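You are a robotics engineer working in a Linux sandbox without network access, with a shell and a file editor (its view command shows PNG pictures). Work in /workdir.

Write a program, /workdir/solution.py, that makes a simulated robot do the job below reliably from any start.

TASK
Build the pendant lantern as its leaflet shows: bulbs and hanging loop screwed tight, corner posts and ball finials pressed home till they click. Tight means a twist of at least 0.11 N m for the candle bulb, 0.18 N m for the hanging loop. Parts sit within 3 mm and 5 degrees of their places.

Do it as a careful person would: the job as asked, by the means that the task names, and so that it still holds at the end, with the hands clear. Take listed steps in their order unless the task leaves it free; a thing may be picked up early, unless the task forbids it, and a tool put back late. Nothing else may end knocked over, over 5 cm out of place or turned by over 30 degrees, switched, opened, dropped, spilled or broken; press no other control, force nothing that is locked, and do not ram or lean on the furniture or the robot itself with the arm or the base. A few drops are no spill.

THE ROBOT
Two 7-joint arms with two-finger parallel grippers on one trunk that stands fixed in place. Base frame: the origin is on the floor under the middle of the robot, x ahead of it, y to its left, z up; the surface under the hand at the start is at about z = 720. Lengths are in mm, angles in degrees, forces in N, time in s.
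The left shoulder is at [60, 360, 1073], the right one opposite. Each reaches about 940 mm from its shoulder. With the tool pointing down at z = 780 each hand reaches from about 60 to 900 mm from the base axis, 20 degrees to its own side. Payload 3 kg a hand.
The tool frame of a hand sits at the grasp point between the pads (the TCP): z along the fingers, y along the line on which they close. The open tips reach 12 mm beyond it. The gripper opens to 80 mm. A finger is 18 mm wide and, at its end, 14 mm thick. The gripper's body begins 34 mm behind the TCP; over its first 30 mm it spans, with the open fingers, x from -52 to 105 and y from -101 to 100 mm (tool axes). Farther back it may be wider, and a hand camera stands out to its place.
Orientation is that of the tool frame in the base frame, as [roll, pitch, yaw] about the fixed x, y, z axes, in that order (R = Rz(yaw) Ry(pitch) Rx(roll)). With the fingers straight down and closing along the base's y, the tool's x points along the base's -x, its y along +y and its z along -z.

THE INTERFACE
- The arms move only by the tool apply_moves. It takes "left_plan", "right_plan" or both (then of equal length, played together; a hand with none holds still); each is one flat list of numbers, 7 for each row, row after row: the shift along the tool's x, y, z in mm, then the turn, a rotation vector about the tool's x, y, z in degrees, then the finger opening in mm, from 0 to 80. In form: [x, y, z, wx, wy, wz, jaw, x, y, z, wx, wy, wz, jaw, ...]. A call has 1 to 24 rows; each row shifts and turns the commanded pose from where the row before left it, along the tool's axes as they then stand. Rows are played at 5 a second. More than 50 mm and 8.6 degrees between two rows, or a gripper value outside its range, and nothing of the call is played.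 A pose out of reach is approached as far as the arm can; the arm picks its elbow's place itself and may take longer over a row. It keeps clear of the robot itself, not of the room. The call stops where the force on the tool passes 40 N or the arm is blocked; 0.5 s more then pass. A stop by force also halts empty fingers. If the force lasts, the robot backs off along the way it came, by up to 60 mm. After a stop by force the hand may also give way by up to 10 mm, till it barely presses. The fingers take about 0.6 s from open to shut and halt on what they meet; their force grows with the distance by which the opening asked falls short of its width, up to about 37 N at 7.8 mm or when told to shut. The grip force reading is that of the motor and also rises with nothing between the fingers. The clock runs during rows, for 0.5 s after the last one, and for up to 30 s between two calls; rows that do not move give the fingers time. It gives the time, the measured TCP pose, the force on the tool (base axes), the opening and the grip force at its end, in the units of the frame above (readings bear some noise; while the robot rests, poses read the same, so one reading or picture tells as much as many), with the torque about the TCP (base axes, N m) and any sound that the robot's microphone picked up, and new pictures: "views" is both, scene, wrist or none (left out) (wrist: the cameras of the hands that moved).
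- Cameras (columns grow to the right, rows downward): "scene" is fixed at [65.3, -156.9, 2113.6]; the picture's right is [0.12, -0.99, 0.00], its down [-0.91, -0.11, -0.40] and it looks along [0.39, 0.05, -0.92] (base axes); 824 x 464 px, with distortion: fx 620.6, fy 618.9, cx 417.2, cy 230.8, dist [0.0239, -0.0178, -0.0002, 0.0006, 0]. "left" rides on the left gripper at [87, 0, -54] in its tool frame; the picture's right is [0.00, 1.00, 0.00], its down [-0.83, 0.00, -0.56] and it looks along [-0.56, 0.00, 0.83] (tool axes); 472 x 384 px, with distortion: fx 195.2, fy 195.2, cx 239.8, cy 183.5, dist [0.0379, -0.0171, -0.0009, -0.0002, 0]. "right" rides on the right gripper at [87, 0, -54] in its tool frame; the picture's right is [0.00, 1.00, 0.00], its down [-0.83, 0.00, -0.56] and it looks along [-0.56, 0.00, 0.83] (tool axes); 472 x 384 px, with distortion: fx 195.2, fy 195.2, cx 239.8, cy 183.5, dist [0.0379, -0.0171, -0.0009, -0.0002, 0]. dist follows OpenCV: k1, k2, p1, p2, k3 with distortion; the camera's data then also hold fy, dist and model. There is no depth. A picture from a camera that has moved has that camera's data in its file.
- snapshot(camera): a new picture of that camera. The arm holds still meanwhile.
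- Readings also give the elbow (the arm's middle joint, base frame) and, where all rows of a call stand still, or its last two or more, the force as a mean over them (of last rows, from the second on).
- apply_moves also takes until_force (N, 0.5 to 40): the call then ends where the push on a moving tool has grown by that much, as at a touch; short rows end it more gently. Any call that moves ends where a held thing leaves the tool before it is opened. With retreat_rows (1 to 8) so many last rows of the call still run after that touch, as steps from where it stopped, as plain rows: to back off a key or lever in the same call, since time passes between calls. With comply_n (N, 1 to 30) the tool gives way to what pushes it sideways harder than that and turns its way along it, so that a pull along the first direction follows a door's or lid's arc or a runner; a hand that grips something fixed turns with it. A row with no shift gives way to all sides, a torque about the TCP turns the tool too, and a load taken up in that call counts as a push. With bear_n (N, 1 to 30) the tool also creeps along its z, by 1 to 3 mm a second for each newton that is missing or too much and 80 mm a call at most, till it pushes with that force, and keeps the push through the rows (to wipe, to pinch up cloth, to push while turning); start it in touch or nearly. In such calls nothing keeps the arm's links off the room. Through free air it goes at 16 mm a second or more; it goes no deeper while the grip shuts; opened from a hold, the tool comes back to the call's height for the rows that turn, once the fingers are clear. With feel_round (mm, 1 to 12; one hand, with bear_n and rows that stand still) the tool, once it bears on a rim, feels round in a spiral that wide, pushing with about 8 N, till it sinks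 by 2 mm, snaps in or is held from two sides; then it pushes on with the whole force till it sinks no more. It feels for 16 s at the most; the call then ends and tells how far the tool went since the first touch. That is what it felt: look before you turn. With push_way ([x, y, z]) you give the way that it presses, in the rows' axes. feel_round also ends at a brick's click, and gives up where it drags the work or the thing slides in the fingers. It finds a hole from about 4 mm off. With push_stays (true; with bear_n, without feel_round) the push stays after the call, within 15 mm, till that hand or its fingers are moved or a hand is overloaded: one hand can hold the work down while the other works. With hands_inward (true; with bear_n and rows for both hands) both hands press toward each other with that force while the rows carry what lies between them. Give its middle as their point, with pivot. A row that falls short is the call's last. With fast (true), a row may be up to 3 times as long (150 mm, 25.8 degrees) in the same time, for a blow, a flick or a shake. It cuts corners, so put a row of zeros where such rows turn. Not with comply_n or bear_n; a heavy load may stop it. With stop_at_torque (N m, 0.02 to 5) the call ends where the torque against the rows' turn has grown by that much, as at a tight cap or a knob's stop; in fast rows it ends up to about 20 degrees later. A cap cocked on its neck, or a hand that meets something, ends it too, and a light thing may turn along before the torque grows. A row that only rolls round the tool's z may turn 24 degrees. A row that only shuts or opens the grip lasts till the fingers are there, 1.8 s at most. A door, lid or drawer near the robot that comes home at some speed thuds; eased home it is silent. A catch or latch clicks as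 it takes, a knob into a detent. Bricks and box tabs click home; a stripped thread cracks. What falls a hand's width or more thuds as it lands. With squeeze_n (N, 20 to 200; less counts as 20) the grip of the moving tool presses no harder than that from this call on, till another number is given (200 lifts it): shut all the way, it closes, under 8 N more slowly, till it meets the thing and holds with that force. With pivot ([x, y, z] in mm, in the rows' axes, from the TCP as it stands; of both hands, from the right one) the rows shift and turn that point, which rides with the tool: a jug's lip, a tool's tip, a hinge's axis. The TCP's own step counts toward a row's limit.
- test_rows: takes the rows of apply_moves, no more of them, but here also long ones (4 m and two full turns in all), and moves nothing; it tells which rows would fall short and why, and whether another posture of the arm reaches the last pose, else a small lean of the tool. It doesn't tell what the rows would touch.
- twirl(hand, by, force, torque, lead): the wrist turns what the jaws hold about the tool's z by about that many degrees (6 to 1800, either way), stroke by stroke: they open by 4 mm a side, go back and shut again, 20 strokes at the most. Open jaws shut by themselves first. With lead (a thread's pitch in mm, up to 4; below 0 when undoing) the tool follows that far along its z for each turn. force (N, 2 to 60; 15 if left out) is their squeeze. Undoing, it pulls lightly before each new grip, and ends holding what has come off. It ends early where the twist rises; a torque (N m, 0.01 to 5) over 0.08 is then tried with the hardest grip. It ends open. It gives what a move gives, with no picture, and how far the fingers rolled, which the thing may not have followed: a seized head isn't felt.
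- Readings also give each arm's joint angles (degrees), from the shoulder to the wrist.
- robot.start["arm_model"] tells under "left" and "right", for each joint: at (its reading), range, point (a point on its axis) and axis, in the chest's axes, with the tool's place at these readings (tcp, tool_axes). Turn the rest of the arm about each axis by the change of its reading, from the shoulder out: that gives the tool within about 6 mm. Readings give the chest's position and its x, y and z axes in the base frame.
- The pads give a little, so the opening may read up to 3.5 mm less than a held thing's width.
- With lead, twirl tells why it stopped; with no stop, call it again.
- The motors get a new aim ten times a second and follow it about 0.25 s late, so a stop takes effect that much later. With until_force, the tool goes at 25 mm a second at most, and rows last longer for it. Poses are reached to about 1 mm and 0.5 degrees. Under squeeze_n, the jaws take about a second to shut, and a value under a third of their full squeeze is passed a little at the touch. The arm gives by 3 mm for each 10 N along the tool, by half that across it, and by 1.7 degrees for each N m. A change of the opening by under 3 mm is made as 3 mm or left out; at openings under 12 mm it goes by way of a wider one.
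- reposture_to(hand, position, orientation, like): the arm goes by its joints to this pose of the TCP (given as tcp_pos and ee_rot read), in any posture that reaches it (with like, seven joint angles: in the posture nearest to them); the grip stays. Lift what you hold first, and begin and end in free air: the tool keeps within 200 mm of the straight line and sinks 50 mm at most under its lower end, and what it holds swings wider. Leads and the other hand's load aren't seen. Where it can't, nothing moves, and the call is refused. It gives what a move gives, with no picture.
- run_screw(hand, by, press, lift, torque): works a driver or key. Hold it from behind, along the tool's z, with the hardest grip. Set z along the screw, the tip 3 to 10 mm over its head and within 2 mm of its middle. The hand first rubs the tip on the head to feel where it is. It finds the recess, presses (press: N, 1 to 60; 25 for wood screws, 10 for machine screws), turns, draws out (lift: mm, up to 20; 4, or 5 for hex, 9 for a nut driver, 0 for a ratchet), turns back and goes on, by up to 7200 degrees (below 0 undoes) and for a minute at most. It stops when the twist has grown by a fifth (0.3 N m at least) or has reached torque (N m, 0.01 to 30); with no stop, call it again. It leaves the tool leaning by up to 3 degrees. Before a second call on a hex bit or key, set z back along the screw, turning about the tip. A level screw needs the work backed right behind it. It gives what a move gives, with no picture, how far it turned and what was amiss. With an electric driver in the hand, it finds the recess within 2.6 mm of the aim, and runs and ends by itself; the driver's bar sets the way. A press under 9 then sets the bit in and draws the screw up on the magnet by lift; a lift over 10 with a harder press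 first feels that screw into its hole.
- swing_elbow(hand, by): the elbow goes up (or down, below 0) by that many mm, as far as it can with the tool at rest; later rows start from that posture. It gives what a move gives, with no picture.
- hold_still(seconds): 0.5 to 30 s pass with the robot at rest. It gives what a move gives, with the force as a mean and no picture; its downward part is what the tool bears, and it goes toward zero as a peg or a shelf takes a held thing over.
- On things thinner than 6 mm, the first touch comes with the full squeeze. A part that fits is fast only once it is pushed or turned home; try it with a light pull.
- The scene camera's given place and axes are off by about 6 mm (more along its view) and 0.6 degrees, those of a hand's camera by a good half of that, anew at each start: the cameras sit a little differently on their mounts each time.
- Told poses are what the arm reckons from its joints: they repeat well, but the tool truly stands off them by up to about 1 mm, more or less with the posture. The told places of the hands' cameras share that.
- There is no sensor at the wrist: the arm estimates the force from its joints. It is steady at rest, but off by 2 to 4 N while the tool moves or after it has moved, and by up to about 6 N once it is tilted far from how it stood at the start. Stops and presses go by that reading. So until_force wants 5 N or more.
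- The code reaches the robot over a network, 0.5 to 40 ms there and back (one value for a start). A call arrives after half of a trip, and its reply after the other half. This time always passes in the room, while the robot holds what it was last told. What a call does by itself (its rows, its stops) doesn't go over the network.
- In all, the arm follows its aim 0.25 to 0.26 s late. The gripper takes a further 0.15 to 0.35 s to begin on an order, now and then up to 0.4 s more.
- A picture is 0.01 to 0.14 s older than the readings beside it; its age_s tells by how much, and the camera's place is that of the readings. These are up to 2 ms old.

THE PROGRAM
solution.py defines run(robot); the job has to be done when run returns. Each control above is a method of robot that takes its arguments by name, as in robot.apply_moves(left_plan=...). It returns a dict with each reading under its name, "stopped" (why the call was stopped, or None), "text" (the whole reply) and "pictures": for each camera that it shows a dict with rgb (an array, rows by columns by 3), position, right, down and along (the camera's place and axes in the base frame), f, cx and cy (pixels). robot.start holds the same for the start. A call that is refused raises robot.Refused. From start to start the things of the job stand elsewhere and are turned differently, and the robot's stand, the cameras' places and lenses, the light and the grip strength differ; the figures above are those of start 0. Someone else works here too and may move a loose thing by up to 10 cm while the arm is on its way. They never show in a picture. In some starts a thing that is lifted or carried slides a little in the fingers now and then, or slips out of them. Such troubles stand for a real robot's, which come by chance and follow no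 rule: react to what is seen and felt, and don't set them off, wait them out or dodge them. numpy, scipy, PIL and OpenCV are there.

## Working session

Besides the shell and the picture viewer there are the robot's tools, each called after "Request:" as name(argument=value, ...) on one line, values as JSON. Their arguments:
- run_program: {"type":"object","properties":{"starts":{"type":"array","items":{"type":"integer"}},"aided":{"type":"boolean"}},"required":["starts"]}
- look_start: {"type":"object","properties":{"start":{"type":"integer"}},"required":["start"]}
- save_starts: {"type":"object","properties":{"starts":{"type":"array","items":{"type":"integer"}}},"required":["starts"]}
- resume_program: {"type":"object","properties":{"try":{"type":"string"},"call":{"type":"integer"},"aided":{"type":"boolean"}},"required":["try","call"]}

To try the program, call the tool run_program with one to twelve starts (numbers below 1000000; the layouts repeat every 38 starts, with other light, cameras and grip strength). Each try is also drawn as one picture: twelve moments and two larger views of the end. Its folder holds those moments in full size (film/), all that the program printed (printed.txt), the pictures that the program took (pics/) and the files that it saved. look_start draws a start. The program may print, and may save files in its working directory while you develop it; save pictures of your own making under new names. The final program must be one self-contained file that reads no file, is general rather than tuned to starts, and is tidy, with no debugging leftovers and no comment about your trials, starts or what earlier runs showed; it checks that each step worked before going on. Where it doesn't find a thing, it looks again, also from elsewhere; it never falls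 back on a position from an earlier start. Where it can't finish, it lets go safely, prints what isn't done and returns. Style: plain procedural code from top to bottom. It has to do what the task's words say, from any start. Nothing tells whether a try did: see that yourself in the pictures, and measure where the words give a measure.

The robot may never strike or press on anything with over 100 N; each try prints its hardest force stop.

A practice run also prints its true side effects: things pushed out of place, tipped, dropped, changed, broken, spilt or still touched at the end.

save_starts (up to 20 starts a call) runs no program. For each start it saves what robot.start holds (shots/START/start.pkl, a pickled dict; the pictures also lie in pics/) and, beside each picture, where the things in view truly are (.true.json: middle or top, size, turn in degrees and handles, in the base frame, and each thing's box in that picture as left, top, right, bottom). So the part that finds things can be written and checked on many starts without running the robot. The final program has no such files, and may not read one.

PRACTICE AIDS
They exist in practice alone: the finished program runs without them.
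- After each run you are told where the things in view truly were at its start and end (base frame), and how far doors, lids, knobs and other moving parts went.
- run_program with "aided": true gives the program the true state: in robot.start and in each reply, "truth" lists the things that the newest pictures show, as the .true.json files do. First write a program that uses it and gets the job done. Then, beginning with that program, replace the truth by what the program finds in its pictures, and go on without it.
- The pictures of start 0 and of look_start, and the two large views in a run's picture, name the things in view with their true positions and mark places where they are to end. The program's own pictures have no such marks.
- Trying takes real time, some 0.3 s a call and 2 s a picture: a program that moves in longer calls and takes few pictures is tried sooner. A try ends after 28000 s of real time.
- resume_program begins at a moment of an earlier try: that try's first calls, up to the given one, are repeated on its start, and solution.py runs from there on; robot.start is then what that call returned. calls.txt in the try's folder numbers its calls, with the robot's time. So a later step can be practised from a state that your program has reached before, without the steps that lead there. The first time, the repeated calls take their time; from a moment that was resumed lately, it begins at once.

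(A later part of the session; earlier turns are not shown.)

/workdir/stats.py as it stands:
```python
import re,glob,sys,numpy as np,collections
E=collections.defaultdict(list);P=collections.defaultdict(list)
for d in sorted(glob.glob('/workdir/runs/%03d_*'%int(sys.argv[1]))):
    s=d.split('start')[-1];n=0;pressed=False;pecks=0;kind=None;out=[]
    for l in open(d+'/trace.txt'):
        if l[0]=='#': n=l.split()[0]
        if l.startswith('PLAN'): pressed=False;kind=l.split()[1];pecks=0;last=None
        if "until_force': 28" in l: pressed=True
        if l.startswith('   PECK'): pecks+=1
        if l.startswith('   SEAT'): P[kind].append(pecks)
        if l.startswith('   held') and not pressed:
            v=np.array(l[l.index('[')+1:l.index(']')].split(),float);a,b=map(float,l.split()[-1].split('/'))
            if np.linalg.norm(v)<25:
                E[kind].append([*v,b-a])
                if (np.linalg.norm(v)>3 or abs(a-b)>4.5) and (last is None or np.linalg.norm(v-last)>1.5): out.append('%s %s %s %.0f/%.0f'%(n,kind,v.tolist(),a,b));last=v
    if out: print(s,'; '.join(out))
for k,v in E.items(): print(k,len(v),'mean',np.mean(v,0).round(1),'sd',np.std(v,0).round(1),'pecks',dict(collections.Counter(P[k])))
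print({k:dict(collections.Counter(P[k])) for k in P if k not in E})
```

Request:
run_program(starts=[52,53,54,55,56,57,79,85,81,83,84,86], aided=true)

```text
start 52: the program ran to its end; ended at 2046 s after 905 calls; force stops 0; side effects: none; picture: runs/038_start52/film.png
truly, at the start (base frame, mm): lantern base middle [662.0, -136.0, 765.0], turned -86.0 degrees; drip cup middle [715.0, -321.0, 726.0], turned 36.0 degrees; candle sleeve middle [569.0, 13.0, 747.0], turned 125.0 degrees; drip cup middle [810.0, -91.0, 726.0], turned 10.0 degrees; candle sleeve middle [488.0, -331.0, 747.0], turned 91.0 degrees; drip cup middle [834.0, -342.0, 726.0], turned 155.0 degrees; candle sleeve middle [777.0, -277.0, 747.0], turned 56.0 degrees; lantern roof middle [713.0, 100.0, 756.0], turned -88.0 degrees; crown collar middle [796.0, -204.0, 726.0], turned 56.0 degrees; candle bulb middle [502.0, -487.0, 736.0], turned 82.0 degrees; candle bulb middle [594.0, -270.0, 736.0], turned 114.0 degrees; candle bulb middle [805.0, -418.0, 736.0], turned 128.0 degrees; corner post middle [572.0, 276.0, 825.0], turned -89.0 degrees; ball finial middle [570.0, 106.0, 729.0], turned -125.0 degrees; corner post middle [628.0, 276.0, 825.0], turned -89.0 degrees; ball finial middle [510.0, 115.0, 729.0], turned -21.0 degrees
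truly, at the end (base frame, mm): lantern base middle [662.0, -137.0, 765.0], turned -86.0 degrees; drip cup middle [699.0, -135.0, 748.0], turned 54.0 degrees; candle sleeve middle [698.0, -135.0, 781.0], turned 114.0 degrees; drip cup middle [641.0, -106.0, 748.0], turned -30.0 degrees; candle sleeve middle [641.0, -105.0, 781.0], turned 95.0 degrees; drip cup middle [645.0, -169.0, 748.0], turned 157.0 degrees; candle sleeve middle [646.0, -171.0, 781.0], turned 59.0 degrees; lantern roof middle [662.0, -137.0, 939.0], turned -87.0 degrees; crown collar middle [662.0, -136.0, 961.0], turned 59.0 degrees; candle bulb middle [641.0, -106.0, 837.0], turned 169.0 degrees; candle bulb middle [645.0, -170.0, 837.0], turned -153.0 degrees; candle bulb middle [699.0, -135.0, 837.0], turned -46.0 degrees; corner post middle [739.0, -205.0, 826.0], turned -86.0 degrees; ball finial middle [730.0, -59.0, 928.0], turned 58.0 degrees; corner post middle [730.0, -59.0, 826.0], turned -86.0 degrees; ball finial middle [739.0, -205.0, 928.0], turned -98.0 degrees
The lantern is built.

start 53: the program ran to its end; ended at 1999 s after 885 calls; force stops 0; side effects: none; picture: runs/038_start53/film.png
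truly, at the start (base frame, mm): lantern base middle [616.0, -170.0, 765.0], turned -88.0 degrees; drip cup middle [457.0, 4.0, 726.0], turned 76.0 degrees; candle sleeve middle [432.0, -379.0, 747.0], turned 44.0 degrees; drip cup middle [458.0, -576.0, 726.0], turned -24.0 degrees; candle sleeve middle [551.0, -558.0, 747.0], turned 39.0 degrees; drip cup middle [766.0, -113.0, 726.0], turned 38.0 degrees; candle sleeve middle [668.0, -296.0, 747.0], turned 50.0 degrees; lantern roof middle [700.0, 36.0, 756.0], turned 90.0 degrees; crown collar middle [808.0, -478.0, 726.0], turned -25.0 degrees; candle bulb middle [810.0, -362.0, 736.0], turned -53.0 degrees; candle bulb middle [586.0, -348.0, 736.0], turned 0.0 degrees; candle bulb middle [810.0, -236.0, 736.0], turned -77.0 degrees; corner post middle [605.0, 206.0, 825.0], turned -79.0 degrees; ball finial middle [439.0, -71.0, 729.0], turned 84.0 degrees; corner post middle [660.0, 217.0, 825.0], turned -79.0 degrees; ball finial middle [499.0, -304.0, 729.0], turned 102.0 degrees
truly, at the end (base frame, mm): lantern base middle [615.0, -171.0, 765.0], turned -87.0 degrees; drip cup middle [652.0, -170.0, 748.0], turned 78.0 degrees; candle sleeve middle [595.0, -141.0, 781.0], turned 47.0 degrees; drip cup middle [598.0, -204.0, 748.0], turned -22.0 degrees; candle sleeve middle [599.0, -205.0, 781.0], turned 42.0 degrees; drip cup middle [595.0, -140.0, 748.0], turned 25.0 degrees; candle sleeve middle [651.0, -171.0, 781.0], turned 37.0 degrees; lantern roof middle [615.0, -171.0, 939.0], turned 92.0 degrees; crown collar middle [616.0, -171.0, 961.0], turned -23.0 degrees; candle bulb middle [652.0, -170.0, 837.0], turned -78.0 degrees; candle bulb middle [598.0, -204.0, 837.0], turned -92.0 degrees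; corner post middle [691.0, -241.0, 826.0], turned -87.0 degrees; ball finial middle [691.0, -241.0, 928.0], turned -89.0 degrees; corner post middle [685.0, -95.0, 826.0], turned -88.0 degrees; ball finial middle [685.0, -95.0, 928.0], turned 66.0 degrees; corner post middle [545.0, -248.0, 826.0], turned -87.0 degrees
Setback: the roof is no longer where it was.
The lantern is built.

start 54: the program ran to its end; ended at 2369 s after 1155 calls; force stops 0; side effects: none; picture: runs/038_start54/film.png
truly, at the start (base frame, mm): lantern base middle [685.0, 66.0, 765.0], turned -94.0 degrees; drip cup middle [495.0, -194.0, 726.0], turned 8.0 degrees; candle sleeve middle [804.0, -188.0, 747.0], turned 110.0 degrees; drip cup middle [885.0, -203.0, 726.0], turned -153.0 degrees; candle sleeve middle [714.0, -117.0, 747.0], turned -168.0 degrees; drip cup middle [870.0, -84.0, 726.0], turned 97.0 degrees; candle sleeve middle [723.0, -382.0, 747.0], turned 133.0 degrees; lantern roof middle [681.0, 268.0, 756.0], turned -94.0 degrees; crown collar middle [551.0, -103.0, 726.0], turned 174.0 degrees; candle bulb middle [897.0, -123.0, 735.0], turned -83.0 degrees; candle bulb middle [810.0, -289.0, 736.0], turned -70.0 degrees; candle bulb middle [724.0, -194.0, 736.0], turned 27.0 degrees; corner post middle [533.0, 435.0, 825.0], turned -93.0 degrees; ball finial middle [489.0, 79.0, 729.0], turned 42.0 degrees; corner post middle [589.0, 432.0, 825.0], turned -93.0 degrees; ball finial middle [533.0, -9.0, 729.0], turned -175.0 degrees
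truly, at the end (base frame, mm): lantern base middle [684.0, 66.0, 765.0], turned -93.0 degrees; drip cup middle [721.0, 65.0, 748.0], turned 55.0 degrees; candle sleeve middle [667.0, 99.0, 781.0], turned 107.0 degrees; drip cup middle [667.0, 99.0, 748.0], turned 175.0 degrees; candle sleeve middle [721.0, 63.0, 781.0], turned -155.0 degrees; drip cup middle [664.0, 35.0, 748.0], turned -178.0 degrees; candle sleeve middle [663.0, 35.0, 781.0], turned 132.0 degrees; lantern roof middle [684.0, 66.0, 939.0], turned -94.0 degrees; crown collar middle [684.0, 66.0, 961.0], turned 169.0 degrees; candle bulb middle [664.0, 35.0, 837.0], turned -21.0 degrees; candle bulb middle [668.0, 99.0, 837.0], turned -173.0 degrees; candle bulb middle [721.0, 64.0, 837.0], turned -8.0 degrees; corner post middle [616.0, 143.0, 826.0], turned -93.0 degrees; ball finial middle [753.0, -11.0, 928.0], turned -107.0 degrees; corner post middle [607.0, -3.0, 826.0], turned -93.0 degrees; ball finial middle [616.0, 143.0, 928.0], turned 126.0 degrees
Setback: the cup slipped out of the fingers.
Setback: the cup does not look as it did.
Setback: the cup does not look as it did.
Setback: the cup does not look as it did.
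Setback: the cup does not look as it did.
Setback: the finial slipped out of the fingers.
The lantern is built.

start 55: the program ran to its end; ended at 2003 s after 891 calls; force stops 0; side effects: none; picture: runs/038_start55/film.png
truly, at the start (base frame, mm): lantern base middle [744.0, 14.0, 765.0], turned 89.0 degrees; drip cup middle [494.0, -243.0, 726.0], turned -30.0 degrees; candle sleeve middle [612.0, -97.0, 747.0], turned 28.0 degrees; drip cup middle [573.0, 164.0, 726.0], turned -30.0 degrees; candle sleeve middle [486.0, -15.0, 747.0], turned 126.0 degrees; drip cup middle [635.0, -256.0, 726.0], turned -89.0 degrees; candle sleeve middle [763.0, -404.0, 747.0], turned 134.0 degrees; lantern roof middle [726.0, 213.0, 756.0], turned -91.0 degrees; crown collar middle [536.0, -133.0, 726.0], turned 18.0 degrees; candle bulb middle [606.0, 18.0, 736.0], turned 56.0 degrees; candle bulb middle [843.0, -124.0, 736.0], turned -147.0 degrees; candle bulb middle [703.0, -416.0, 736.0], turned -34.0 degrees; corner post middle [610.0, 360.0, 825.0], turned -89.0 degrees; ball finial middle [621.0, 87.0, 729.0], turned -55.0 degrees; corner post middle [666.0, 362.0, 825.0], turned -89.0 degrees; ball finial middle [524.0, -74.0, 729.0], turned 16.0 degrees
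truly, at the end (base frame, mm): lantern base middle [744.0, 14.0, 765.0], turned 88.0 degrees; drip cup middle [707.0, 14.0, 748.0], turned -31.0 degrees; candle sleeve middle [761.0, -18.0, 781.0], turned 26.0 degrees; drip cup middle [762.0, 46.0, 748.0], turned -31.0 degrees; candle sleeve middle [763.0, 46.0, 781.0], turned 124.0 degrees; drip cup middle [761.0, -18.0, 748.0], turned -91.0 degrees; candle sleeve middle [706.0, 14.0, 781.0], turned 132.0 degrees; lantern roof middle [744.0, 14.0, 939.0], turned -92.0 degrees; crown collar middle [743.0, 14.0, 961.0], turned 15.0 degrees; candle bulb middle [761.0, -19.0, 837.0], turned -67.0 degrees; candle bulb middle [707.0, 15.0, 837.0], turned 173.0 degrees; candle bulb middle [763.0, 46.0, 837.0], turned -155.0 degrees; corner post middle [818.0, 85.0, 826.0], turned -91.0 degrees; ball finial middle [673.0, 89.0, 928.0], turned 108.0 degrees; corner post middle [669.0, -57.0, 826.0], turned -92.0 degrees; ball finial middle [818.0, 85.0, 928.0], turned 84.0 degrees
Setback: it took a push to get at a bulb.
The lantern is built.

start 56: the program ran to its end; ended at 1871 s after 828 calls; force stops 0; side effects: none; picture: runs/038_start56/film.png
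truly, at the start (base frame, mm): lantern base middle [621.0, -149.0, 765.0], turned 106.0 degrees; drip cup middle [765.0, -253.0, 726.0], turned -115.0 degrees; candle sleeve middle [479.0, -352.0, 747.0], turned 96.0 degrees; drip cup middle [538.0, -328.0, 726.0], turned 114.0 degrees; candle sleeve middle [598.0, -304.0, 747.0], turned 63.0 degrees; drip cup middle [626.0, -543.0, 726.0], turned -161.0 degrees; candle sleeve middle [600.0, -358.0, 747.0], turned 128.0 degrees; lantern roof middle [705.0, 65.0, 756.0], turned -90.0 degrees; crown collar middle [848.0, -140.0, 726.0], turned -162.0 degrees; candle bulb middle [858.0, -394.0, 736.0], turned 149.0 degrees; candle bulb middle [731.0, -292.0, 736.0], turned 81.0 degrees; candle bulb middle [745.0, -387.0, 736.0], turned 61.0 degrees; corner post middle [603.0, 224.0, 825.0], turned -97.0 degrees; ball finial middle [486.0, 223.0, 729.0], turned 64.0 degrees; corner post middle [659.0, 217.0, 825.0], turned -97.0 degrees; ball finial middle [558.0, -14.0, 729.0], turned -97.0 degrees
truly, at the end (base frame, mm): lantern base middle [621.0, -149.0, 765.0], turned 106.0 degrees; drip cup middle [630.0, -113.0, 748.0], turned -113.0 degrees; candle sleeve middle [587.0, -160.0, 781.0], turned 97.0 degrees; drip cup middle [586.0, -159.0, 748.0], turned 117.0 degrees; candle sleeve middle [648.0, -175.0, 781.0], turned 65.0 degrees; drip cup middle [649.0, -175.0, 748.0], turned -146.0 degrees; candle sleeve middle [630.0, -113.0, 781.0], turned 130.0 degrees; lantern roof middle [621.0, -149.0, 939.0], turned -74.0 degrees; crown collar middle [622.0, -149.0, 961.0], turned -70.0 degrees; candle bulb middle [586.0, -160.0, 837.0], turned 175.0 degrees; candle bulb middle [648.0, -175.0, 837.0], turned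 -66.0 degrees; candle bulb middle [630.0, -113.0, 837.0], turned 146.0 degrees; corner post middle [712.0, -199.0, 826.0], turned -164.0 degrees; ball finial middle [712.0, -199.0, 928.0], turned -98.0 degrees; corner post middle [671.0, -59.0, 826.0], turned -74.0 degrees; ball finial middle [531.0, -100.0, 928.0], turned 165.0 degrees
The lantern is built.

start 57: the program ran to its end; ended at 2075 s after 946 calls; force stops 0; side effects: none; picture: runs/038_start57/film.png
truly, at the start (base frame, mm): lantern base middle [565.0, -121.0, 765.0], turned 99.0 degrees; drip cup middle [390.0, -399.0, 726.0], turned -144.0 degrees; candle sleeve middle [735.0, -189.0, 747.0], turned 19.0 degrees; drip cup middle [726.0, -405.0, 726.0], turned -70.0 degrees; candle sleeve middle [474.0, -532.0, 747.0], turned -60.0 degrees; drip cup middle [432.0, 30.0, 726.0], turned -7.0 degrees; candle sleeve middle [437.0, -332.0, 747.0], turned -139.0 degrees; lantern roof middle [590.0, 141.0, 756.0], turned -86.0 degrees; crown collar middle [364.0, -293.0, 726.0], turned 157.0 degrees; candle bulb middle [694.0, -259.0, 736.0], turned 81.0 degrees; candle bulb middle [385.0, -462.0, 735.0], turned -84.0 degrees; candle bulb middle [526.0, -304.0, 736.0], turned 93.0 degrees; corner post middle [532.0, 283.0, 825.0], turned -89.0 degrees; ball finial middle [719.0, 42.0, 729.0], turned 8.0 degrees; corner post middle [588.0, 284.0, 825.0], turned -89.0 degrees; ball finial middle [388.0, -178.0, 729.0], turned -89.0 degrees
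truly, at the end (base frame, mm): lantern base middle [564.0, -121.0, 765.0], turned 99.0 degrees; drip cup middle [528.0, -127.0, 748.0], turned 86.0 degrees; candle sleeve middle [587.0, -150.0, 781.0], turned 13.0 degrees; drip cup middle [577.0, -85.0, 748.0], turned -81.0 degrees; candle sleeve middle [576.0, -87.0, 781.0], turned -65.0 degrees; drip cup middle [588.0, -150.0, 748.0], turned -20.0 degrees; candle sleeve middle [527.0, -127.0, 781.0], turned -117.0 degrees; lantern roof middle [564.0, -121.0, 939.0], turned -81.0 degrees; crown collar middle [564.0, -121.0, 961.0], turned 150.0 degrees; candle bulb middle [587.0, -149.0, 837.0], turned -27.0 degrees; candle bulb middle [577.0, -86.0, 837.0], turned -84.0 degrees; candle bulb middle [527.0, -127.0, 837.0], turned 172.0 degrees; corner post middle [648.0, -181.0, 826.0], turned -171.0 degrees; ball finial middle [480.0, -61.0, 928.0], turned 86.0 degrees; corner post middle [480.0, -61.0, 826.0], turned -81.0 degrees; ball finial middle [504.0, -205.0, 928.0], turned -174.0 degrees
Setback: the cup slid in the fingers.
Setback: the post slid in the fingers.
The lantern is built.

start 79: the program ran to its end; ended at 2176 s after 986 calls; force stops 0; side effects: none; picture: runs/038_start79/film.png
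truly, at the start (base frame, mm): lantern base middle [701.0, -58.0, 765.0], turned 89.0 degrees; drip cup middle [667.0, -227.0, 726.0], turned 23.0 degrees; candle sleeve middle [553.0, -353.0, 747.0], turned 7.0 degrees; drip cup middle [575.0, -164.0, 726.0], turned -176.0 degrees; candle sleeve middle [546.0, 35.0, 747.0], turned 62.0 degrees; drip cup middle [832.0, 28.0, 726.0], turned -72.0 degrees; candle sleeve middle [824.0, -146.0, 747.0], turned 77.0 degrees; lantern roof middle [779.0, 173.0, 756.0], turned -90.0 degrees; crown collar middle [619.0, -298.0, 726.0], turned 50.0 degrees; candle bulb middle [689.0, -433.0, 736.0], turned 78.0 degrees; candle bulb middle [901.0, -283.0, 736.0], turned -84.0 degrees; candle bulb middle [544.0, -263.0, 736.0], turned 151.0 degrees; corner post middle [586.0, 324.0, 825.0], turned -95.0 degrees; ball finial middle [555.0, -117.0, 729.0], turned -62.0 degrees; corner post middle [642.0, 319.0, 825.0], turned -95.0 degrees; ball finial middle [570.0, 135.0, 729.0], turned 141.0 degrees
truly, at the end (base frame, mm): lantern base middle [700.0, -59.0, 765.0], turned 89.0 degrees; drip cup middle [719.0, -91.0, 748.0], turned 22.0 degrees; candle sleeve middle [718.0, -28.0, 781.0], turned 6.0 degrees; drip cup middle [719.0, -28.0, 748.0], turned -177.0 degrees; candle sleeve middle [718.0, -91.0, 781.0], turned 61.0 degrees; drip cup middle [663.0, -58.0, 748.0], turned -64.0 degrees; lantern roof middle [700.0, -59.0, 939.0], turned -92.0 degrees; crown collar middle [700.0, -59.0, 961.0], turned 45.0 degrees; candle bulb middle [719.0, -27.0, 837.0], turned 113.0 degrees; candle bulb middle [663.0, -58.0, 837.0], turned 173.0 degrees; candle bulb middle [718.0, -91.0, 837.0], turned -66.0 degrees; corner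 post middle [628.0, 15.0, 826.0], turned -91.0 degrees; ball finial middle [772.0, -133.0, 928.0], turned -117.0 degrees; corner post middle [626.0, -131.0, 826.0], turned -91.0 degrees; ball finial middle [626.0, -131.0, 928.0], turned 169.0 degrees; corner post middle [774.0, 13.0, 826.0], turned 89.0 degrees
Setback: it took a push to get at a bulb.
Setback: it took a push to get at a bulb.
The lantern is built.

start 85: the program ran to its end; ended at 2072 s after 1006 calls; force stops 0; side effects: none; picture: runs/038_start85/film.png
truly, at the start (base frame, mm): lantern base middle [725.0, -5.0, 765.0], turned -81.0 degrees; drip cup middle [553.0, -22.0, 726.0], turned -179.0 degrees; candle sleeve middle [691.0, -231.0, 747.0], turned 180.0 degrees; drip cup middle [878.0, -206.0, 726.0], turned 178.0 degrees; candle sleeve middle [647.0, -156.0, 747.0], turned 9.0 degrees; drip cup middle [609.0, -250.0, 726.0], turned -135.0 degrees; candle sleeve middle [713.0, -412.0, 747.0], turned 85.0 degrees; lantern roof middle [801.0, 214.0, 756.0], turned -88.0 degrees; crown collar middle [701.0, -154.0, 726.0], turned -19.0 degrees; candle bulb middle [811.0, -200.0, 736.0], turned -60.0 degrees; candle bulb middle [745.0, -178.0, 736.0], turned -71.0 degrees; candle bulb middle [773.0, -443.0, 736.0], turned -94.0 degrees; corner post middle [675.0, 363.0, 825.0], turned -81.0 degrees; ball finial middle [527.0, 278.0, 729.0], turned 40.0 degrees; corner post middle [731.0, 372.0, 825.0], turned -81.0 degrees; ball finial middle [579.0, -127.0, 729.0], turned 32.0 degrees
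truly, at the end (base frame, mm): lantern base middle [723.0, -5.0, 765.0], turned -79.0 degrees; drip cup middle [759.0, 2.0, 748.0], turned 177.0 degrees; candle sleeve middle [759.0, 1.0, 781.0], turned 175.0 degrees; drip cup middle [699.0, 23.0, 748.0], turned 158.0 degrees; candle sleeve middle [710.0, -41.0, 781.0], turned 6.0 degrees; drip cup middle [711.0, -40.0, 748.0], turned -139.0 degrees; candle sleeve middle [699.0, 23.0, 781.0], turned 81.0 degrees; lantern roof middle [723.0, -5.0, 939.0], turned -80.0 degrees; crown collar middle [722.0, -6.0, 961.0], turned -54.0 degrees; candle bulb middle [699.0, 23.0, 837.0], turned 172.0 degrees; candle bulb middle [711.0, -40.0, 837.0], turned -66.0 degrees; candle bulb middle [759.0, 2.0, 837.0], turned -51.0 degrees; corner post middle [808.0, -63.0, 826.0], turned -79.0 degrees; ball finial middle [808.0, -63.0, 928.0], turned -90.0 degrees; corner post middle [781.0, 80.0, 826.0], turned -79.0 degrees; ball finial middle [637.0, 53.0, 928.0], turned 149.0 degrees
Setback: the collar slipped out of the fingers.
The lantern is built.

start 81: the program ran to its end; ended at 2103 s after 929 calls; force stops 0; side effects: none; picture: runs/038_start81/film.png
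truly, at the start (base frame, mm): lantern base middle [627.0, -9.0, 765.0], turned -82.0 degrees; drip cup middle [464.0, 126.0, 726.0], turned 101.0 degrees; candle sleeve middle [702.0, -163.0, 747.0], turned 87.0 degrees; drip cup middle [820.0, -167.0, 726.0], turned 116.0 degrees; candle sleeve middle [762.0, -27.0, 747.0], turned -38.0 degrees; drip cup middle [691.0, -448.0, 726.0], turned -150.0 degrees; candle sleeve middle [443.0, 35.0, 747.0], turned 53.0 degrees; lantern roof middle [660.0, 214.0, 756.0], turned -175.0 degrees; crown collar middle [815.0, -254.0, 726.0], turned -166.0 degrees; candle bulb middle [614.0, -156.0, 736.0], turned -71.0 degrees; candle bulb middle [404.0, -244.0, 736.0], turned -179.0 degrees; candle bulb middle [738.0, -205.0, 736.0], turned -156.0 degrees; corner post middle [592.0, 387.0, 825.0], turned -93.0 degrees; ball finial middle [435.0, -72.0, 729.0], turned 9.0 degrees; corner post middle [648.0, 383.0, 825.0], turned -93.0 degrees; ball finial middle [421.0, 293.0, 729.0], turned -142.0 degrees
truly, at the end (base frame, mm): lantern base middle [626.0, -9.0, 765.0], turned -81.0 degrees; drip cup middle [613.0, -44.0, 748.0], turned 92.0 degrees; candle sleeve middle [613.0, -44.0, 781.0], turned 96.0 degrees; drip cup middle [603.0, 19.0, 748.0], turned 114.0 degrees; candle sleeve middle [602.0, 20.0, 781.0], turned -45.0 degrees; drip cup middle [663.0, -4.0, 748.0], turned -126.0 degrees; candle sleeve middle [663.0, -4.0, 781.0], turned 46.0 degrees; lantern roof middle [626.0, -9.0, 939.0], turned -172.0 degrees; crown collar middle [625.0, -9.0, 961.0], turned -171.0 degrees; candle bulb middle [603.0, 19.0, 837.0], turned -147.0 degrees; candle bulb middle [612.0, -44.0, 837.0], turned -71.0 degrees;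 candle bulb middle [662.0, -4.0, 837.0], turned -42.0 degrees; corner post middle [542.0, 52.0, 826.0], turned -81.0 degrees; ball finial middle [542.0, 52.0, 928.0], turned 59.0 degrees; corner post middle [687.0, 74.0, 826.0], turned -81.0 degrees; ball finial middle [709.0, -70.0, 928.0], turned -95.0 degrees
Setback: there is no clear way for the right hand.
Setback: the roof slipped out of the fingers.
The lantern is built.

start 83: the program ran to its end; ended at 2135 s after 997 calls; force stops 0; side effects: none; picture: runs/038_start83/film.png
truly, at the start (base frame, mm): lantern base middle [680.0, -81.0, 765.0], turned -92.0 degrees; drip cup middle [545.0, -8.0, 726.0], turned -22.0 degrees; candle sleeve middle [679.0, -237.0, 747.0], turned 24.0 degrees; drip cup middle [792.0, -242.0, 726.0], turned 81.0 degrees; candle sleeve middle [527.0, -81.0, 747.0], turned -148.0 degrees; drip cup middle [709.0, -463.0, 726.0], turned -157.0 degrees; candle sleeve middle [496.0, -140.0, 747.0], turned 1.0 degrees; lantern roof middle [716.0, 162.0, 756.0], turned -87.0 degrees; crown collar middle [809.0, -77.0, 726.0], turned 19.0 degrees; candle bulb middle [624.0, -370.0, 736.0], turned -38.0 degrees; candle bulb middle [563.0, -235.0, 736.0], turned -145.0 degrees; candle bulb middle [902.0, -370.0, 736.0], turned -99.0 degrees; corner post middle [605.0, 321.0, 825.0], turned -93.0 degrees; ball finial middle [585.0, 157.0, 729.0], turned 22.0 degrees; corner post middle [661.0, 318.0, 825.0], turned -93.0 degrees; ball finial middle [507.0, 101.0, 729.0], turned -77.0 degrees
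truly, at the end (base frame, mm): lantern base middle [680.0, -82.0, 765.0], turned -92.0 degrees; drip cup middle [661.0, -50.0, 748.0], turned -23.0 degrees; candle sleeve middle [717.0, -83.0, 781.0], turned 22.0 degrees; drip cup middle [660.0, -113.0, 748.0], turned 78.0 degrees; candle sleeve middle [660.0, -114.0, 781.0], turned -151.0 degrees; drip cup middle [717.0, -83.0, 748.0], turned -159.0 degrees; candle sleeve middle [662.0, -49.0, 781.0], turned 0.0 degrees; lantern roof middle [680.0, -82.0, 939.0], turned -92.0 degrees; crown collar middle [679.0, -83.0, 961.0], turned 92.0 degrees; candle bulb middle [660.0, -114.0, 837.0], turned -68.0 degrees; candle bulb middle [716.0, -83.0, 837.0], turned -66.0 degrees; candle bulb middle [662.0, -50.0, 837.0], turned 159.0 degrees; corner post middle [609.0, -7.0, 826.0], turned -92.0 degrees; ball finial middle [755.0, -11.0, 928.0], turned 66.0 degrees; corner post middle [755.0, -11.0, 826.0], turned -92.0 degrees; ball finial middle [750.0, -157.0, 928.0], turned -79.0 degrees
Setback: the finial slipped out of the fingers.
Setback: the finial slipped out of the fingers.
The lantern is built.

start 84: the program ran to its end; ended at 2392 s after 990 calls; force stops 0; side effects: none; picture: runs/038_start84/film.png
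truly, at the start (base frame, mm): lantern base middle [570.0, -77.0, 765.0], turned -94.0 degrees; drip cup middle [625.0, -319.0, 726.0], turned 27.0 degrees; candle sleeve middle [387.0, 18.0, 747.0], turned 135.0 degrees; drip cup middle [448.0, -234.0, 726.0], turned -67.0 degrees; candle sleeve middle [737.0, -446.0, 747.0], turned -100.0 degrees; drip cup middle [746.0, -379.0, 726.0], turned -67.0 degrees; candle sleeve middle [504.0, -545.0, 747.0], turned -83.0 degrees; lantern roof middle [594.0, 125.0, 756.0], turned -90.0 degrees; crown collar middle [474.0, -317.0, 726.0], turned 93.0 degrees; candle bulb middle [740.0, -501.0, 736.0], turned 18.0 degrees; candle bulb middle [384.0, -155.0, 736.0], turned -44.0 degrees; candle bulb middle [737.0, -134.0, 736.0], turned 149.0 degrees; corner post middle [522.0, 268.0, 825.0], turned -83.0 degrees; ball finial middle [433.0, 118.0, 729.0], turned 157.0 degrees; corner post middle [578.0, 275.0, 825.0], turned -83.0 degrees; ball finial middle [440.0, 259.0, 729.0], turned 125.0 degrees
truly, at the end (base frame, mm): lantern base middle [569.0, -76.0, 765.0], turned -94.0 degrees; drip cup middle [606.0, -79.0, 748.0], turned 22.0 degrees; candle sleeve middle [606.0, -79.0, 781.0], turned 131.0 degrees; drip cup middle [549.0, -106.0, 748.0], turned -73.0 degrees; candle sleeve middle [548.0, -107.0, 781.0], turned -91.0 degrees; drip cup middle [553.0, -43.0, 748.0], turned -72.0 degrees; candle sleeve middle [553.0, -43.0, 781.0], turned -88.0 degrees; lantern roof middle [570.0, -76.0, 939.0], turned -95.0 degrees; crown collar middle [570.0, -76.0, 961.0], turned 88.0 degrees; candle bulb middle [606.0, -79.0, 837.0], turned -39.0 degrees; candle bulb middle [548.0, -106.0, 837.0], turned -130.0 degrees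; candle bulb middle [553.0, -43.0, 837.0], turned 155.0 degrees; corner post middle [502.0, 3.0, 826.0], turned -95.0 degrees; ball finial middle [648.0, -9.0, 928.0], turned 49.0 degrees; corner post middle [491.0, -143.0, 826.0], turned -94.0 degrees; ball finial middle [636.0, -154.0, 928.0], turned -91.0 degrees
Setback: there is no clear way for the right hand.
Setback: there is no clear way for the right hand.
Setback: the hand met something on its way to the loop.
The lantern is built.

start 86: the program ran to its end; ended at 1976 s after 829 calls; force stops 0; side effects: none; picture: runs/038_start86/film.png
truly, at the start (base frame, mm): lantern base middle [675.0, 0.0, 765.0], turned -90.0 degrees; drip cup middle [858.0, -191.0, 726.0], turned 20.0 degrees; candle sleeve middle [463.0, 155.0, 747.0], turned 20.0 degrees; drip cup middle [565.0, -408.0, 726.0], turned -108.0 degrees; candle sleeve middle [832.0, -100.0, 747.0], turned 34.0 degrees; drip cup middle [490.0, -86.0, 726.0], turned -110.0 degrees; candle sleeve middle [480.0, -181.0, 747.0], turned -143.0 degrees; lantern roof middle [624.0, 219.0, 756.0], turned -94.0 degrees; crown collar middle [761.0, -148.0, 726.0], turned 169.0 degrees; candle bulb middle [477.0, -38.0, 735.0], turned 154.0 degrees; candle bulb middle [678.0, -238.0, 736.0], turned -43.0 degrees; candle bulb middle [722.0, -404.0, 736.0], turned 24.0 degrees; corner post middle [582.0, 373.0, 825.0], turned -89.0 degrees; ball finial middle [492.0, 372.0, 729.0], turned -142.0 degrees; corner post middle [638.0, 374.0, 825.0], turned -89.0 degrees; ball finial middle [518.0, 79.0, 729.0], turned 82.0 degrees
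truly, at the end (base frame, mm): lantern base middle [675.0, 0.0, 765.0], turned -90.0 degrees; drip cup middle [656.0, 33.0, 748.0], turned 20.0 degrees; candle sleeve middle [711.0, 0.0, 781.0], turned 20.0 degrees; drip cup middle [712.0, 1.0, 748.0], turned -107.0 degrees; candle sleeve middle [655.0, 32.0, 781.0], turned 33.0 degrees; drip cup middle [656.0, -33.0, 748.0], turned -95.0 degrees; candle sleeve middle [657.0, -32.0, 781.0], turned -135.0 degrees; lantern roof middle [675.0, 0.0, 939.0], turned -90.0 degrees; crown collar middle [675.0, 1.0, 961.0], turned 169.0 degrees; candle bulb middle [712.0, 0.0, 837.0], turned -168.0 degrees; candle bulb middle [656.0, 32.0, 837.0], turned 160.0 degrees; candle bulb middle [656.0, -32.0, 837.0], turned -64.0 degrees; corner post middle [748.0, -72.0, 826.0], turned -89.0 degrees; ball finial middle [602.0, 73.0, 928.0], turned 65.0 degrees; ball finial middle [748.0, -72.0, 928.0], turned -101.0 degrees; corner post middle [748.0, 74.0, 826.0], turned -90.0 degrees
The lantern is built.
```

```bash
cd /workdir; cat sb.sh seg.sh; python3 stats.py 38 | tail -30; for s in 54 81 84; do echo == $s; grep -n "SETBACK\|PUSH" runs/038_start$s/trace.txt | cut -c1-260; done
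```

```text
#!/bin/bash
# sb.sh run [starts]: setbacks
r=$(printf %03d $1); shift
for d in $(if [ $# = 0 ]; then ls -dv runs/${r}_*; else for s in "$@"; do echo runs/${r}_start$s; done; fi); do
echo "== $d: $(awk '/^#/{n=$1} /^SETBACK/{s=$0; sub(/ \[.*/,"",s); print n, substr(s,9,48)}' $d/trace.txt | sed 's/the //g' | tr '\n' ';')"; done
#!/bin/bash
# seg.sh run start from to [width]: trace lines between call numbers
awk -v a=$3 -v b=$4 '/^#/{n=substr($1,2)+0} n>=a&&n<=b' /workdir/runs/$(printf %03d $1)_start$2/trace.txt | grep -v ' [rl] 1  ' | sed "s/ q \[[^]]*\]//; s/stopped in row//; s/([a-z]* hand): the force on the tool changed by as much as was asked[^{]*/FORCE /; s/{'until_force': /uf/; s/{'squeeze_n': 200}/jaw/; s/\(look [0-9]*\) .*/\1/; s/  */ /g; s/\[ /[/g; s/ \]/]/g" | cut -c1-${5:-200}
52 #328 bulb [2.7, 0.7, 1.3] 0/1
53 #299 bulb [2.8, -0.0, 1.1] 0/1
54 #332 cup [2.5, 0.2, -6.8] 0/23
81 #446 bulb [1.5, 0.1, 2.7] 0/3
83 #408 bulb [-3.2, -0.1, -1.8] 0/3; #905 collar [-0.9, -0.0, 3.5] 0/1
85 #307 bulb [-3.1, -0.4, 0.9] 0/5; #409 bulb [-3.0, -1.0, 1.1] 0/5
86 #263 bulb [1.9, 0.4, 2.5] 90/87
cup 151 mean [ 0.1  0.  -0.   0.3] sd [0.5 0.4 0.9 2.6] pecks {1: 35, 2: 1}
sleeve 147 mean [ 0.1 -0.   0.   0. ] sd [0.5 0.5 0.4 0.4] pecks {1: 35, 2: 1}
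bulb 157 mean [-1.  -0.2  0.6  0.8] sd [1.6 0.4 0.8 1.5] pecks {1: 34, 2: 2}
post 98 mean [ 0.3  0.  -0.2 -0.1] sd [0.8 0.5 0.3 0.4] pecks {1: 52}
roof 49 mean [ 0.2 -0.1 -0.5 -0.2] sd [0.5 0.4 0.4 0.2] pecks {1: 12}
finial 100 mean [ 0.5 -0.   0.1  1.6] sd [0.6 0.4 0.5 0.8] pecks {1: 48}
collar 49 mean [ 0.4 -0.1  0.  -0. ] sd [0.6 0.3 0.7 0.4] pecks {1: 15}
{'loop': {1: 13}}
== 54
112:SETBACK the cup slipped out of the fingers ['build', 'build_in', 'bring', 'transfer', 'insert', 'check_load', 'travel', 'make_way', 'go_if_clear', 'play']
165:SETBACK the cup does not look as it did ['build', 'build_in', 'bring', 'transfer', 'take', 'look_again']
219:SETBACK the cup does not look as it did ['build', 'build_in', 'bring', 'transfer', 'take', 'look_again']
273:SETBACK the cup does not look as it did ['build', 'build_in', 'bring', 'transfer', 'take', 'look_again']
325:SETBACK the cup does not look as it did ['build', 'build_in', 'bring', 'transfer', 'take', 'look_again']
1388:SETBACK the finial slipped out of the fingers ['build', 'build_in', 'bring', 'transfer', 'insert', 'check_load', 'travel', 'make_way', 'go_if_clear', 'play']
== 81
560:SETBACK there is no clear way for the right hand ['build', 'build_in', 'bring', 'transfer', 'insert', 'check_load', 'travel', 'make_way']
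917:SETBACK the roof slipped out of the fingers ['build', 'build_in', 'bring', 'transfer', 'insert', 'check_load', 'travel', 'make_way', 'go_if_clear', 'play']
== 84
1007:SETBACK there is no clear way for the right hand ['build', 'build_in', 'bring', 'transfer', 'take', 'travel', 'make_way']
1124:SETBACK there is no clear way for the right hand ['build', 'build_in', 'bring', 'transfer', 'take', 'travel', 'make_way']
1298:SETBACK the hand met something on its way to the loop ['build', 'build_in', 'bring', 'transfer', 'take', 'close_on']
```

View /workdir/runs/038_start84/film.png

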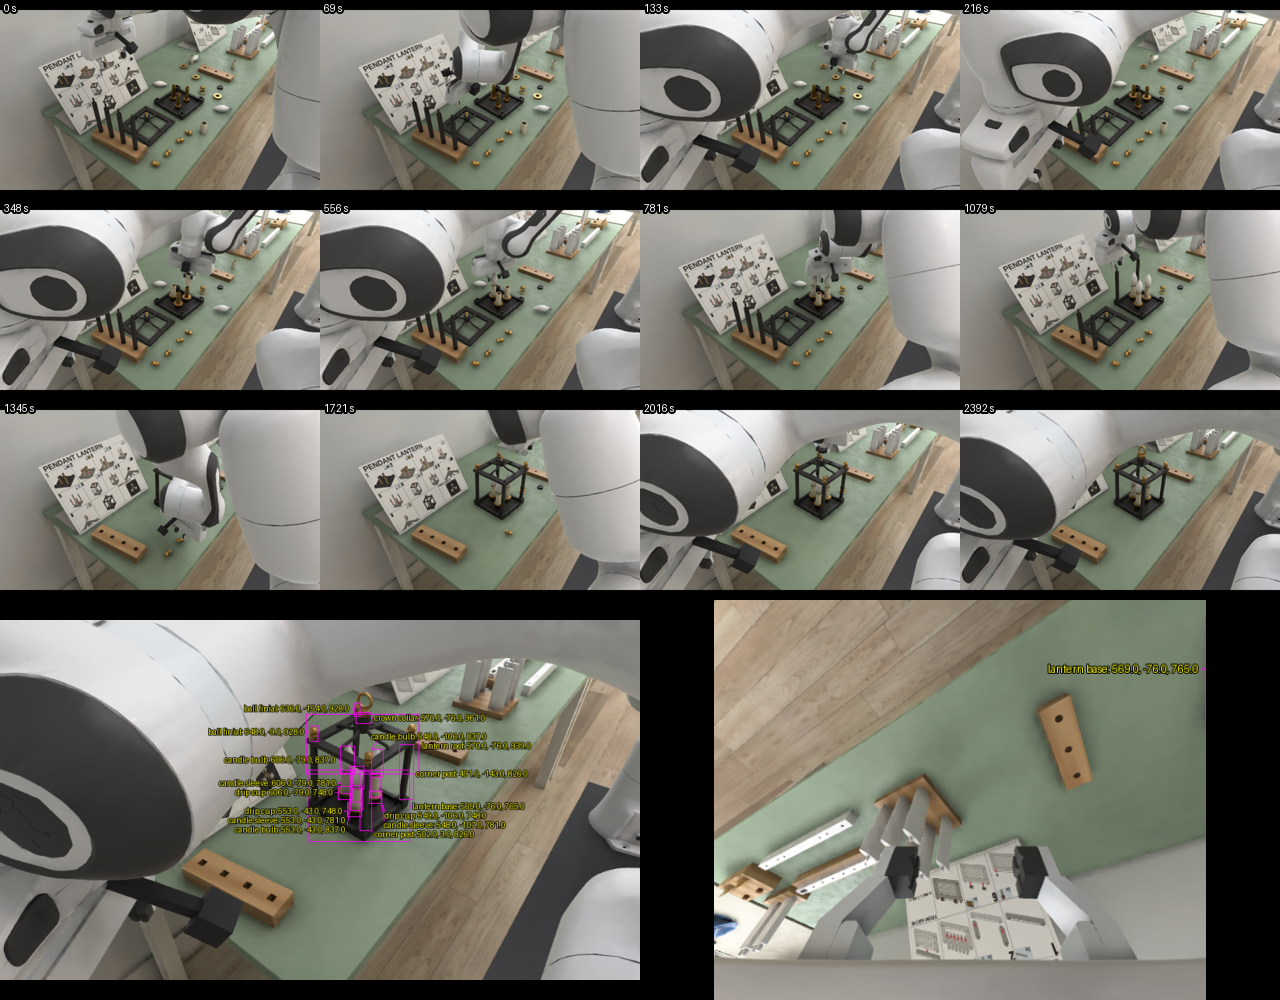

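```bash
cd /workdir; sed -n '100,168p' runs/038_start54/trace.txt | grep -v ' [rl] 1  ' | sed "s/ q \[[^]]*\]//; s/  */ /g" | grep -v "^#.* \(look\|24\|[0-9]*\) \[" | cut -c1-220; echo ...; sed -n '318,400p' runs/038_start54/trace.txt | grep "IDENT\|PLAN\|fit\|SETB\|held\|PECK\|SEAT" | sed "s/  */ /g" | cut -c1-220
```

```text
 fit cup look_again moved [-0.1 0.9 0. ] [ 0. 0. -0.] agree 0.83 ERR [-0.1 0.7 0.1] tilt 0.0/0.0
#87 t184 l 4 {'squeeze_n': 200} [ 493.6 -193.9 777.8] [ 0.1 -0.1 -0.1] F [0.7 0.7 1.9] w 58.0 0.1 
#89 t187 l 8 {'until_force': 10.0} [ 494.5 -193.1 733.5] [ 0.1 -0.1 -0.1] F [ 0.1 -0.2 2.4] w 58.0 0.1 
#90 t189 l 4 {'squeeze_n': 200} [ 494.5 -193.2 733.7] [-0. -0.1 -0.2] F [-0.2 -0.4 2.1] w 38.5 36.1 
 held cup true-belief in tool [-0.4 -0.7 0. ] tilt 0.2/0.0
#95 t197 r hold_still {'seconds': 1.0} [ 379.4 -560.3 1082.1] [-29.9 -0.1 0.1] F [-2.5 -0.3 -0.5] w 50.0 0.0 
SETBACK the cup slipped out of the fingers ['build', 'build_in', 'bring', 'transfer', 'insert', 'check_load', 'travel', 'make_way', 'go_if_clear', 'play']
#96 t198 r 4 {'squeeze_n': 200} [ 379.4 -560.3 1082.1] [-29.9 -0.1 0.1] F [-2.5 -0.3 -0.6] w 50.0 0.2 
#97 t200 l 4 {'squeeze_n': 200} [602.7 -89.7 836.4] [-1.8 -0. 0. ] F [0. 0.1 1.6] w 10.1 0.0 
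#101 t210 r 4 {'squeeze_n': 200} [ 478.7 -479.6 1041.6] [ 0.2 24.7 0.2] F [-1.9 0.2 0.1] w 79.9 0.1 
#121 t233 l 4 {'squeeze_n': 200} [ 480.6 380.2 1037.8] [-0.1 24.9 -0.1] F [-0.3 1.3 1.7] w 79.9 0.1 
 fit base take_stock moved [ 0.2 -0.3 -0. ] [-0. 0. -0.] agree 0.73 ERR [0.2 0.4 1. ] tilt 0.0/0.0
CHECKPOINT 138 scanned
CHECKPOINT 138 surveyed
CHECKPOINT 138 cup
PLAN cup left [ 571.3 -123.8 720. ] tilt 0.0 dir -43 yaw 0.0 pick [-45. 0. -0.] to [722.1 63.7 770. ] [-34.2 -0. -0. ]
 fit cup look_again moved [ 1.7 0.7 -0. ] [0. 0. 0.] agree 0.29 ERR [ 2.9 -1.1 -6.9] tilt 0.0/24.0
SETBACK the cup does not look as it did ['build', 'build_in', 'bring', 'transfer', 'take', 'look_again']
#142 t269 r 4 {'squeeze_n': 200} [ 379.2 -559.8 1080.3] [-30. -0. 0.2] F [-0.4 0. 0.7] w 79.9 0.1 
#143 t270 l 4 {'squeeze_n': 200} [ 571.3 -123.2 778.3] [-44.9 0.1 0. ] F [0.2 0.5 0.4] w 59.0 0.1 
...
PLAN cup right [ 571.4 -123.7 720. ] tilt 0.0 dir -40 yaw -0.0 pick [-45. 0. -0.] to [722.2 63.7 770. ] [-34.2 -0. -0. ]
 fit cup look_again moved [0.9 0.3 0. ] [-0. 0. 0.] agree 0.23 ERR [ 2.3 -1.4 -6.9] tilt 0.0/24.0
SETBACK the cup does not look as it did ['build', 'build_in', 'bring', 'transfer', 'take', 'look_again']
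 fit base take_stock moved [-0. 0. -0.] [-0. 0. -0.1] agree 0.75 ERR [0.2 0.4 1. ] tilt 0.0/0.0
PLAN cup left [ 571.3 -123.3 720. ] tilt 0.0 dir -33 yaw 0.0 pick [-210. 15. -0.] to [722.1 63.6 770. ] [-184.2 15. 0. ]
 fit cup look_again moved [-1. 1.7 0. ] [-0. -0. -0.] agree 0.46 ERR [ 0.3 0.3 -6.9] tilt 0.0/24.0
 held cup true-belief in tool [ 2.5 0.2 -6.8] tilt 0.1/23.0
 held cup true-belief in tool [ 2.2 0.7 -7.8] tilt 0.2/22.0
 fit cup fitted moved [-0.5 0.1 0.3] [-0.1 -0.1 -0. ] agree 0.16 ERR [-0.5 0.8 -7.8] tilt 0.2/22.0
 fit cup fitted moved [-0.2 -0.1 7.3] [11.7 20.2 -0. ] agree 0.80 ERR [-0.2 0.6 -0.8] tilt 23.4/22.0
 held cup true-belief in tool [ 1.5 0.7 -0.4] tilt 0.0/4.0
 fit base sight_lantern moved [ 0.1 0.6 -0.4] [ 0.1 -0. -0. ] agree 0.81 ERR [0.3 1. 0.6] tilt 0.1/0.0
 held cup true-belief in tool [ 1.2 0.8 -0.4] tilt 0.0/4.0
```

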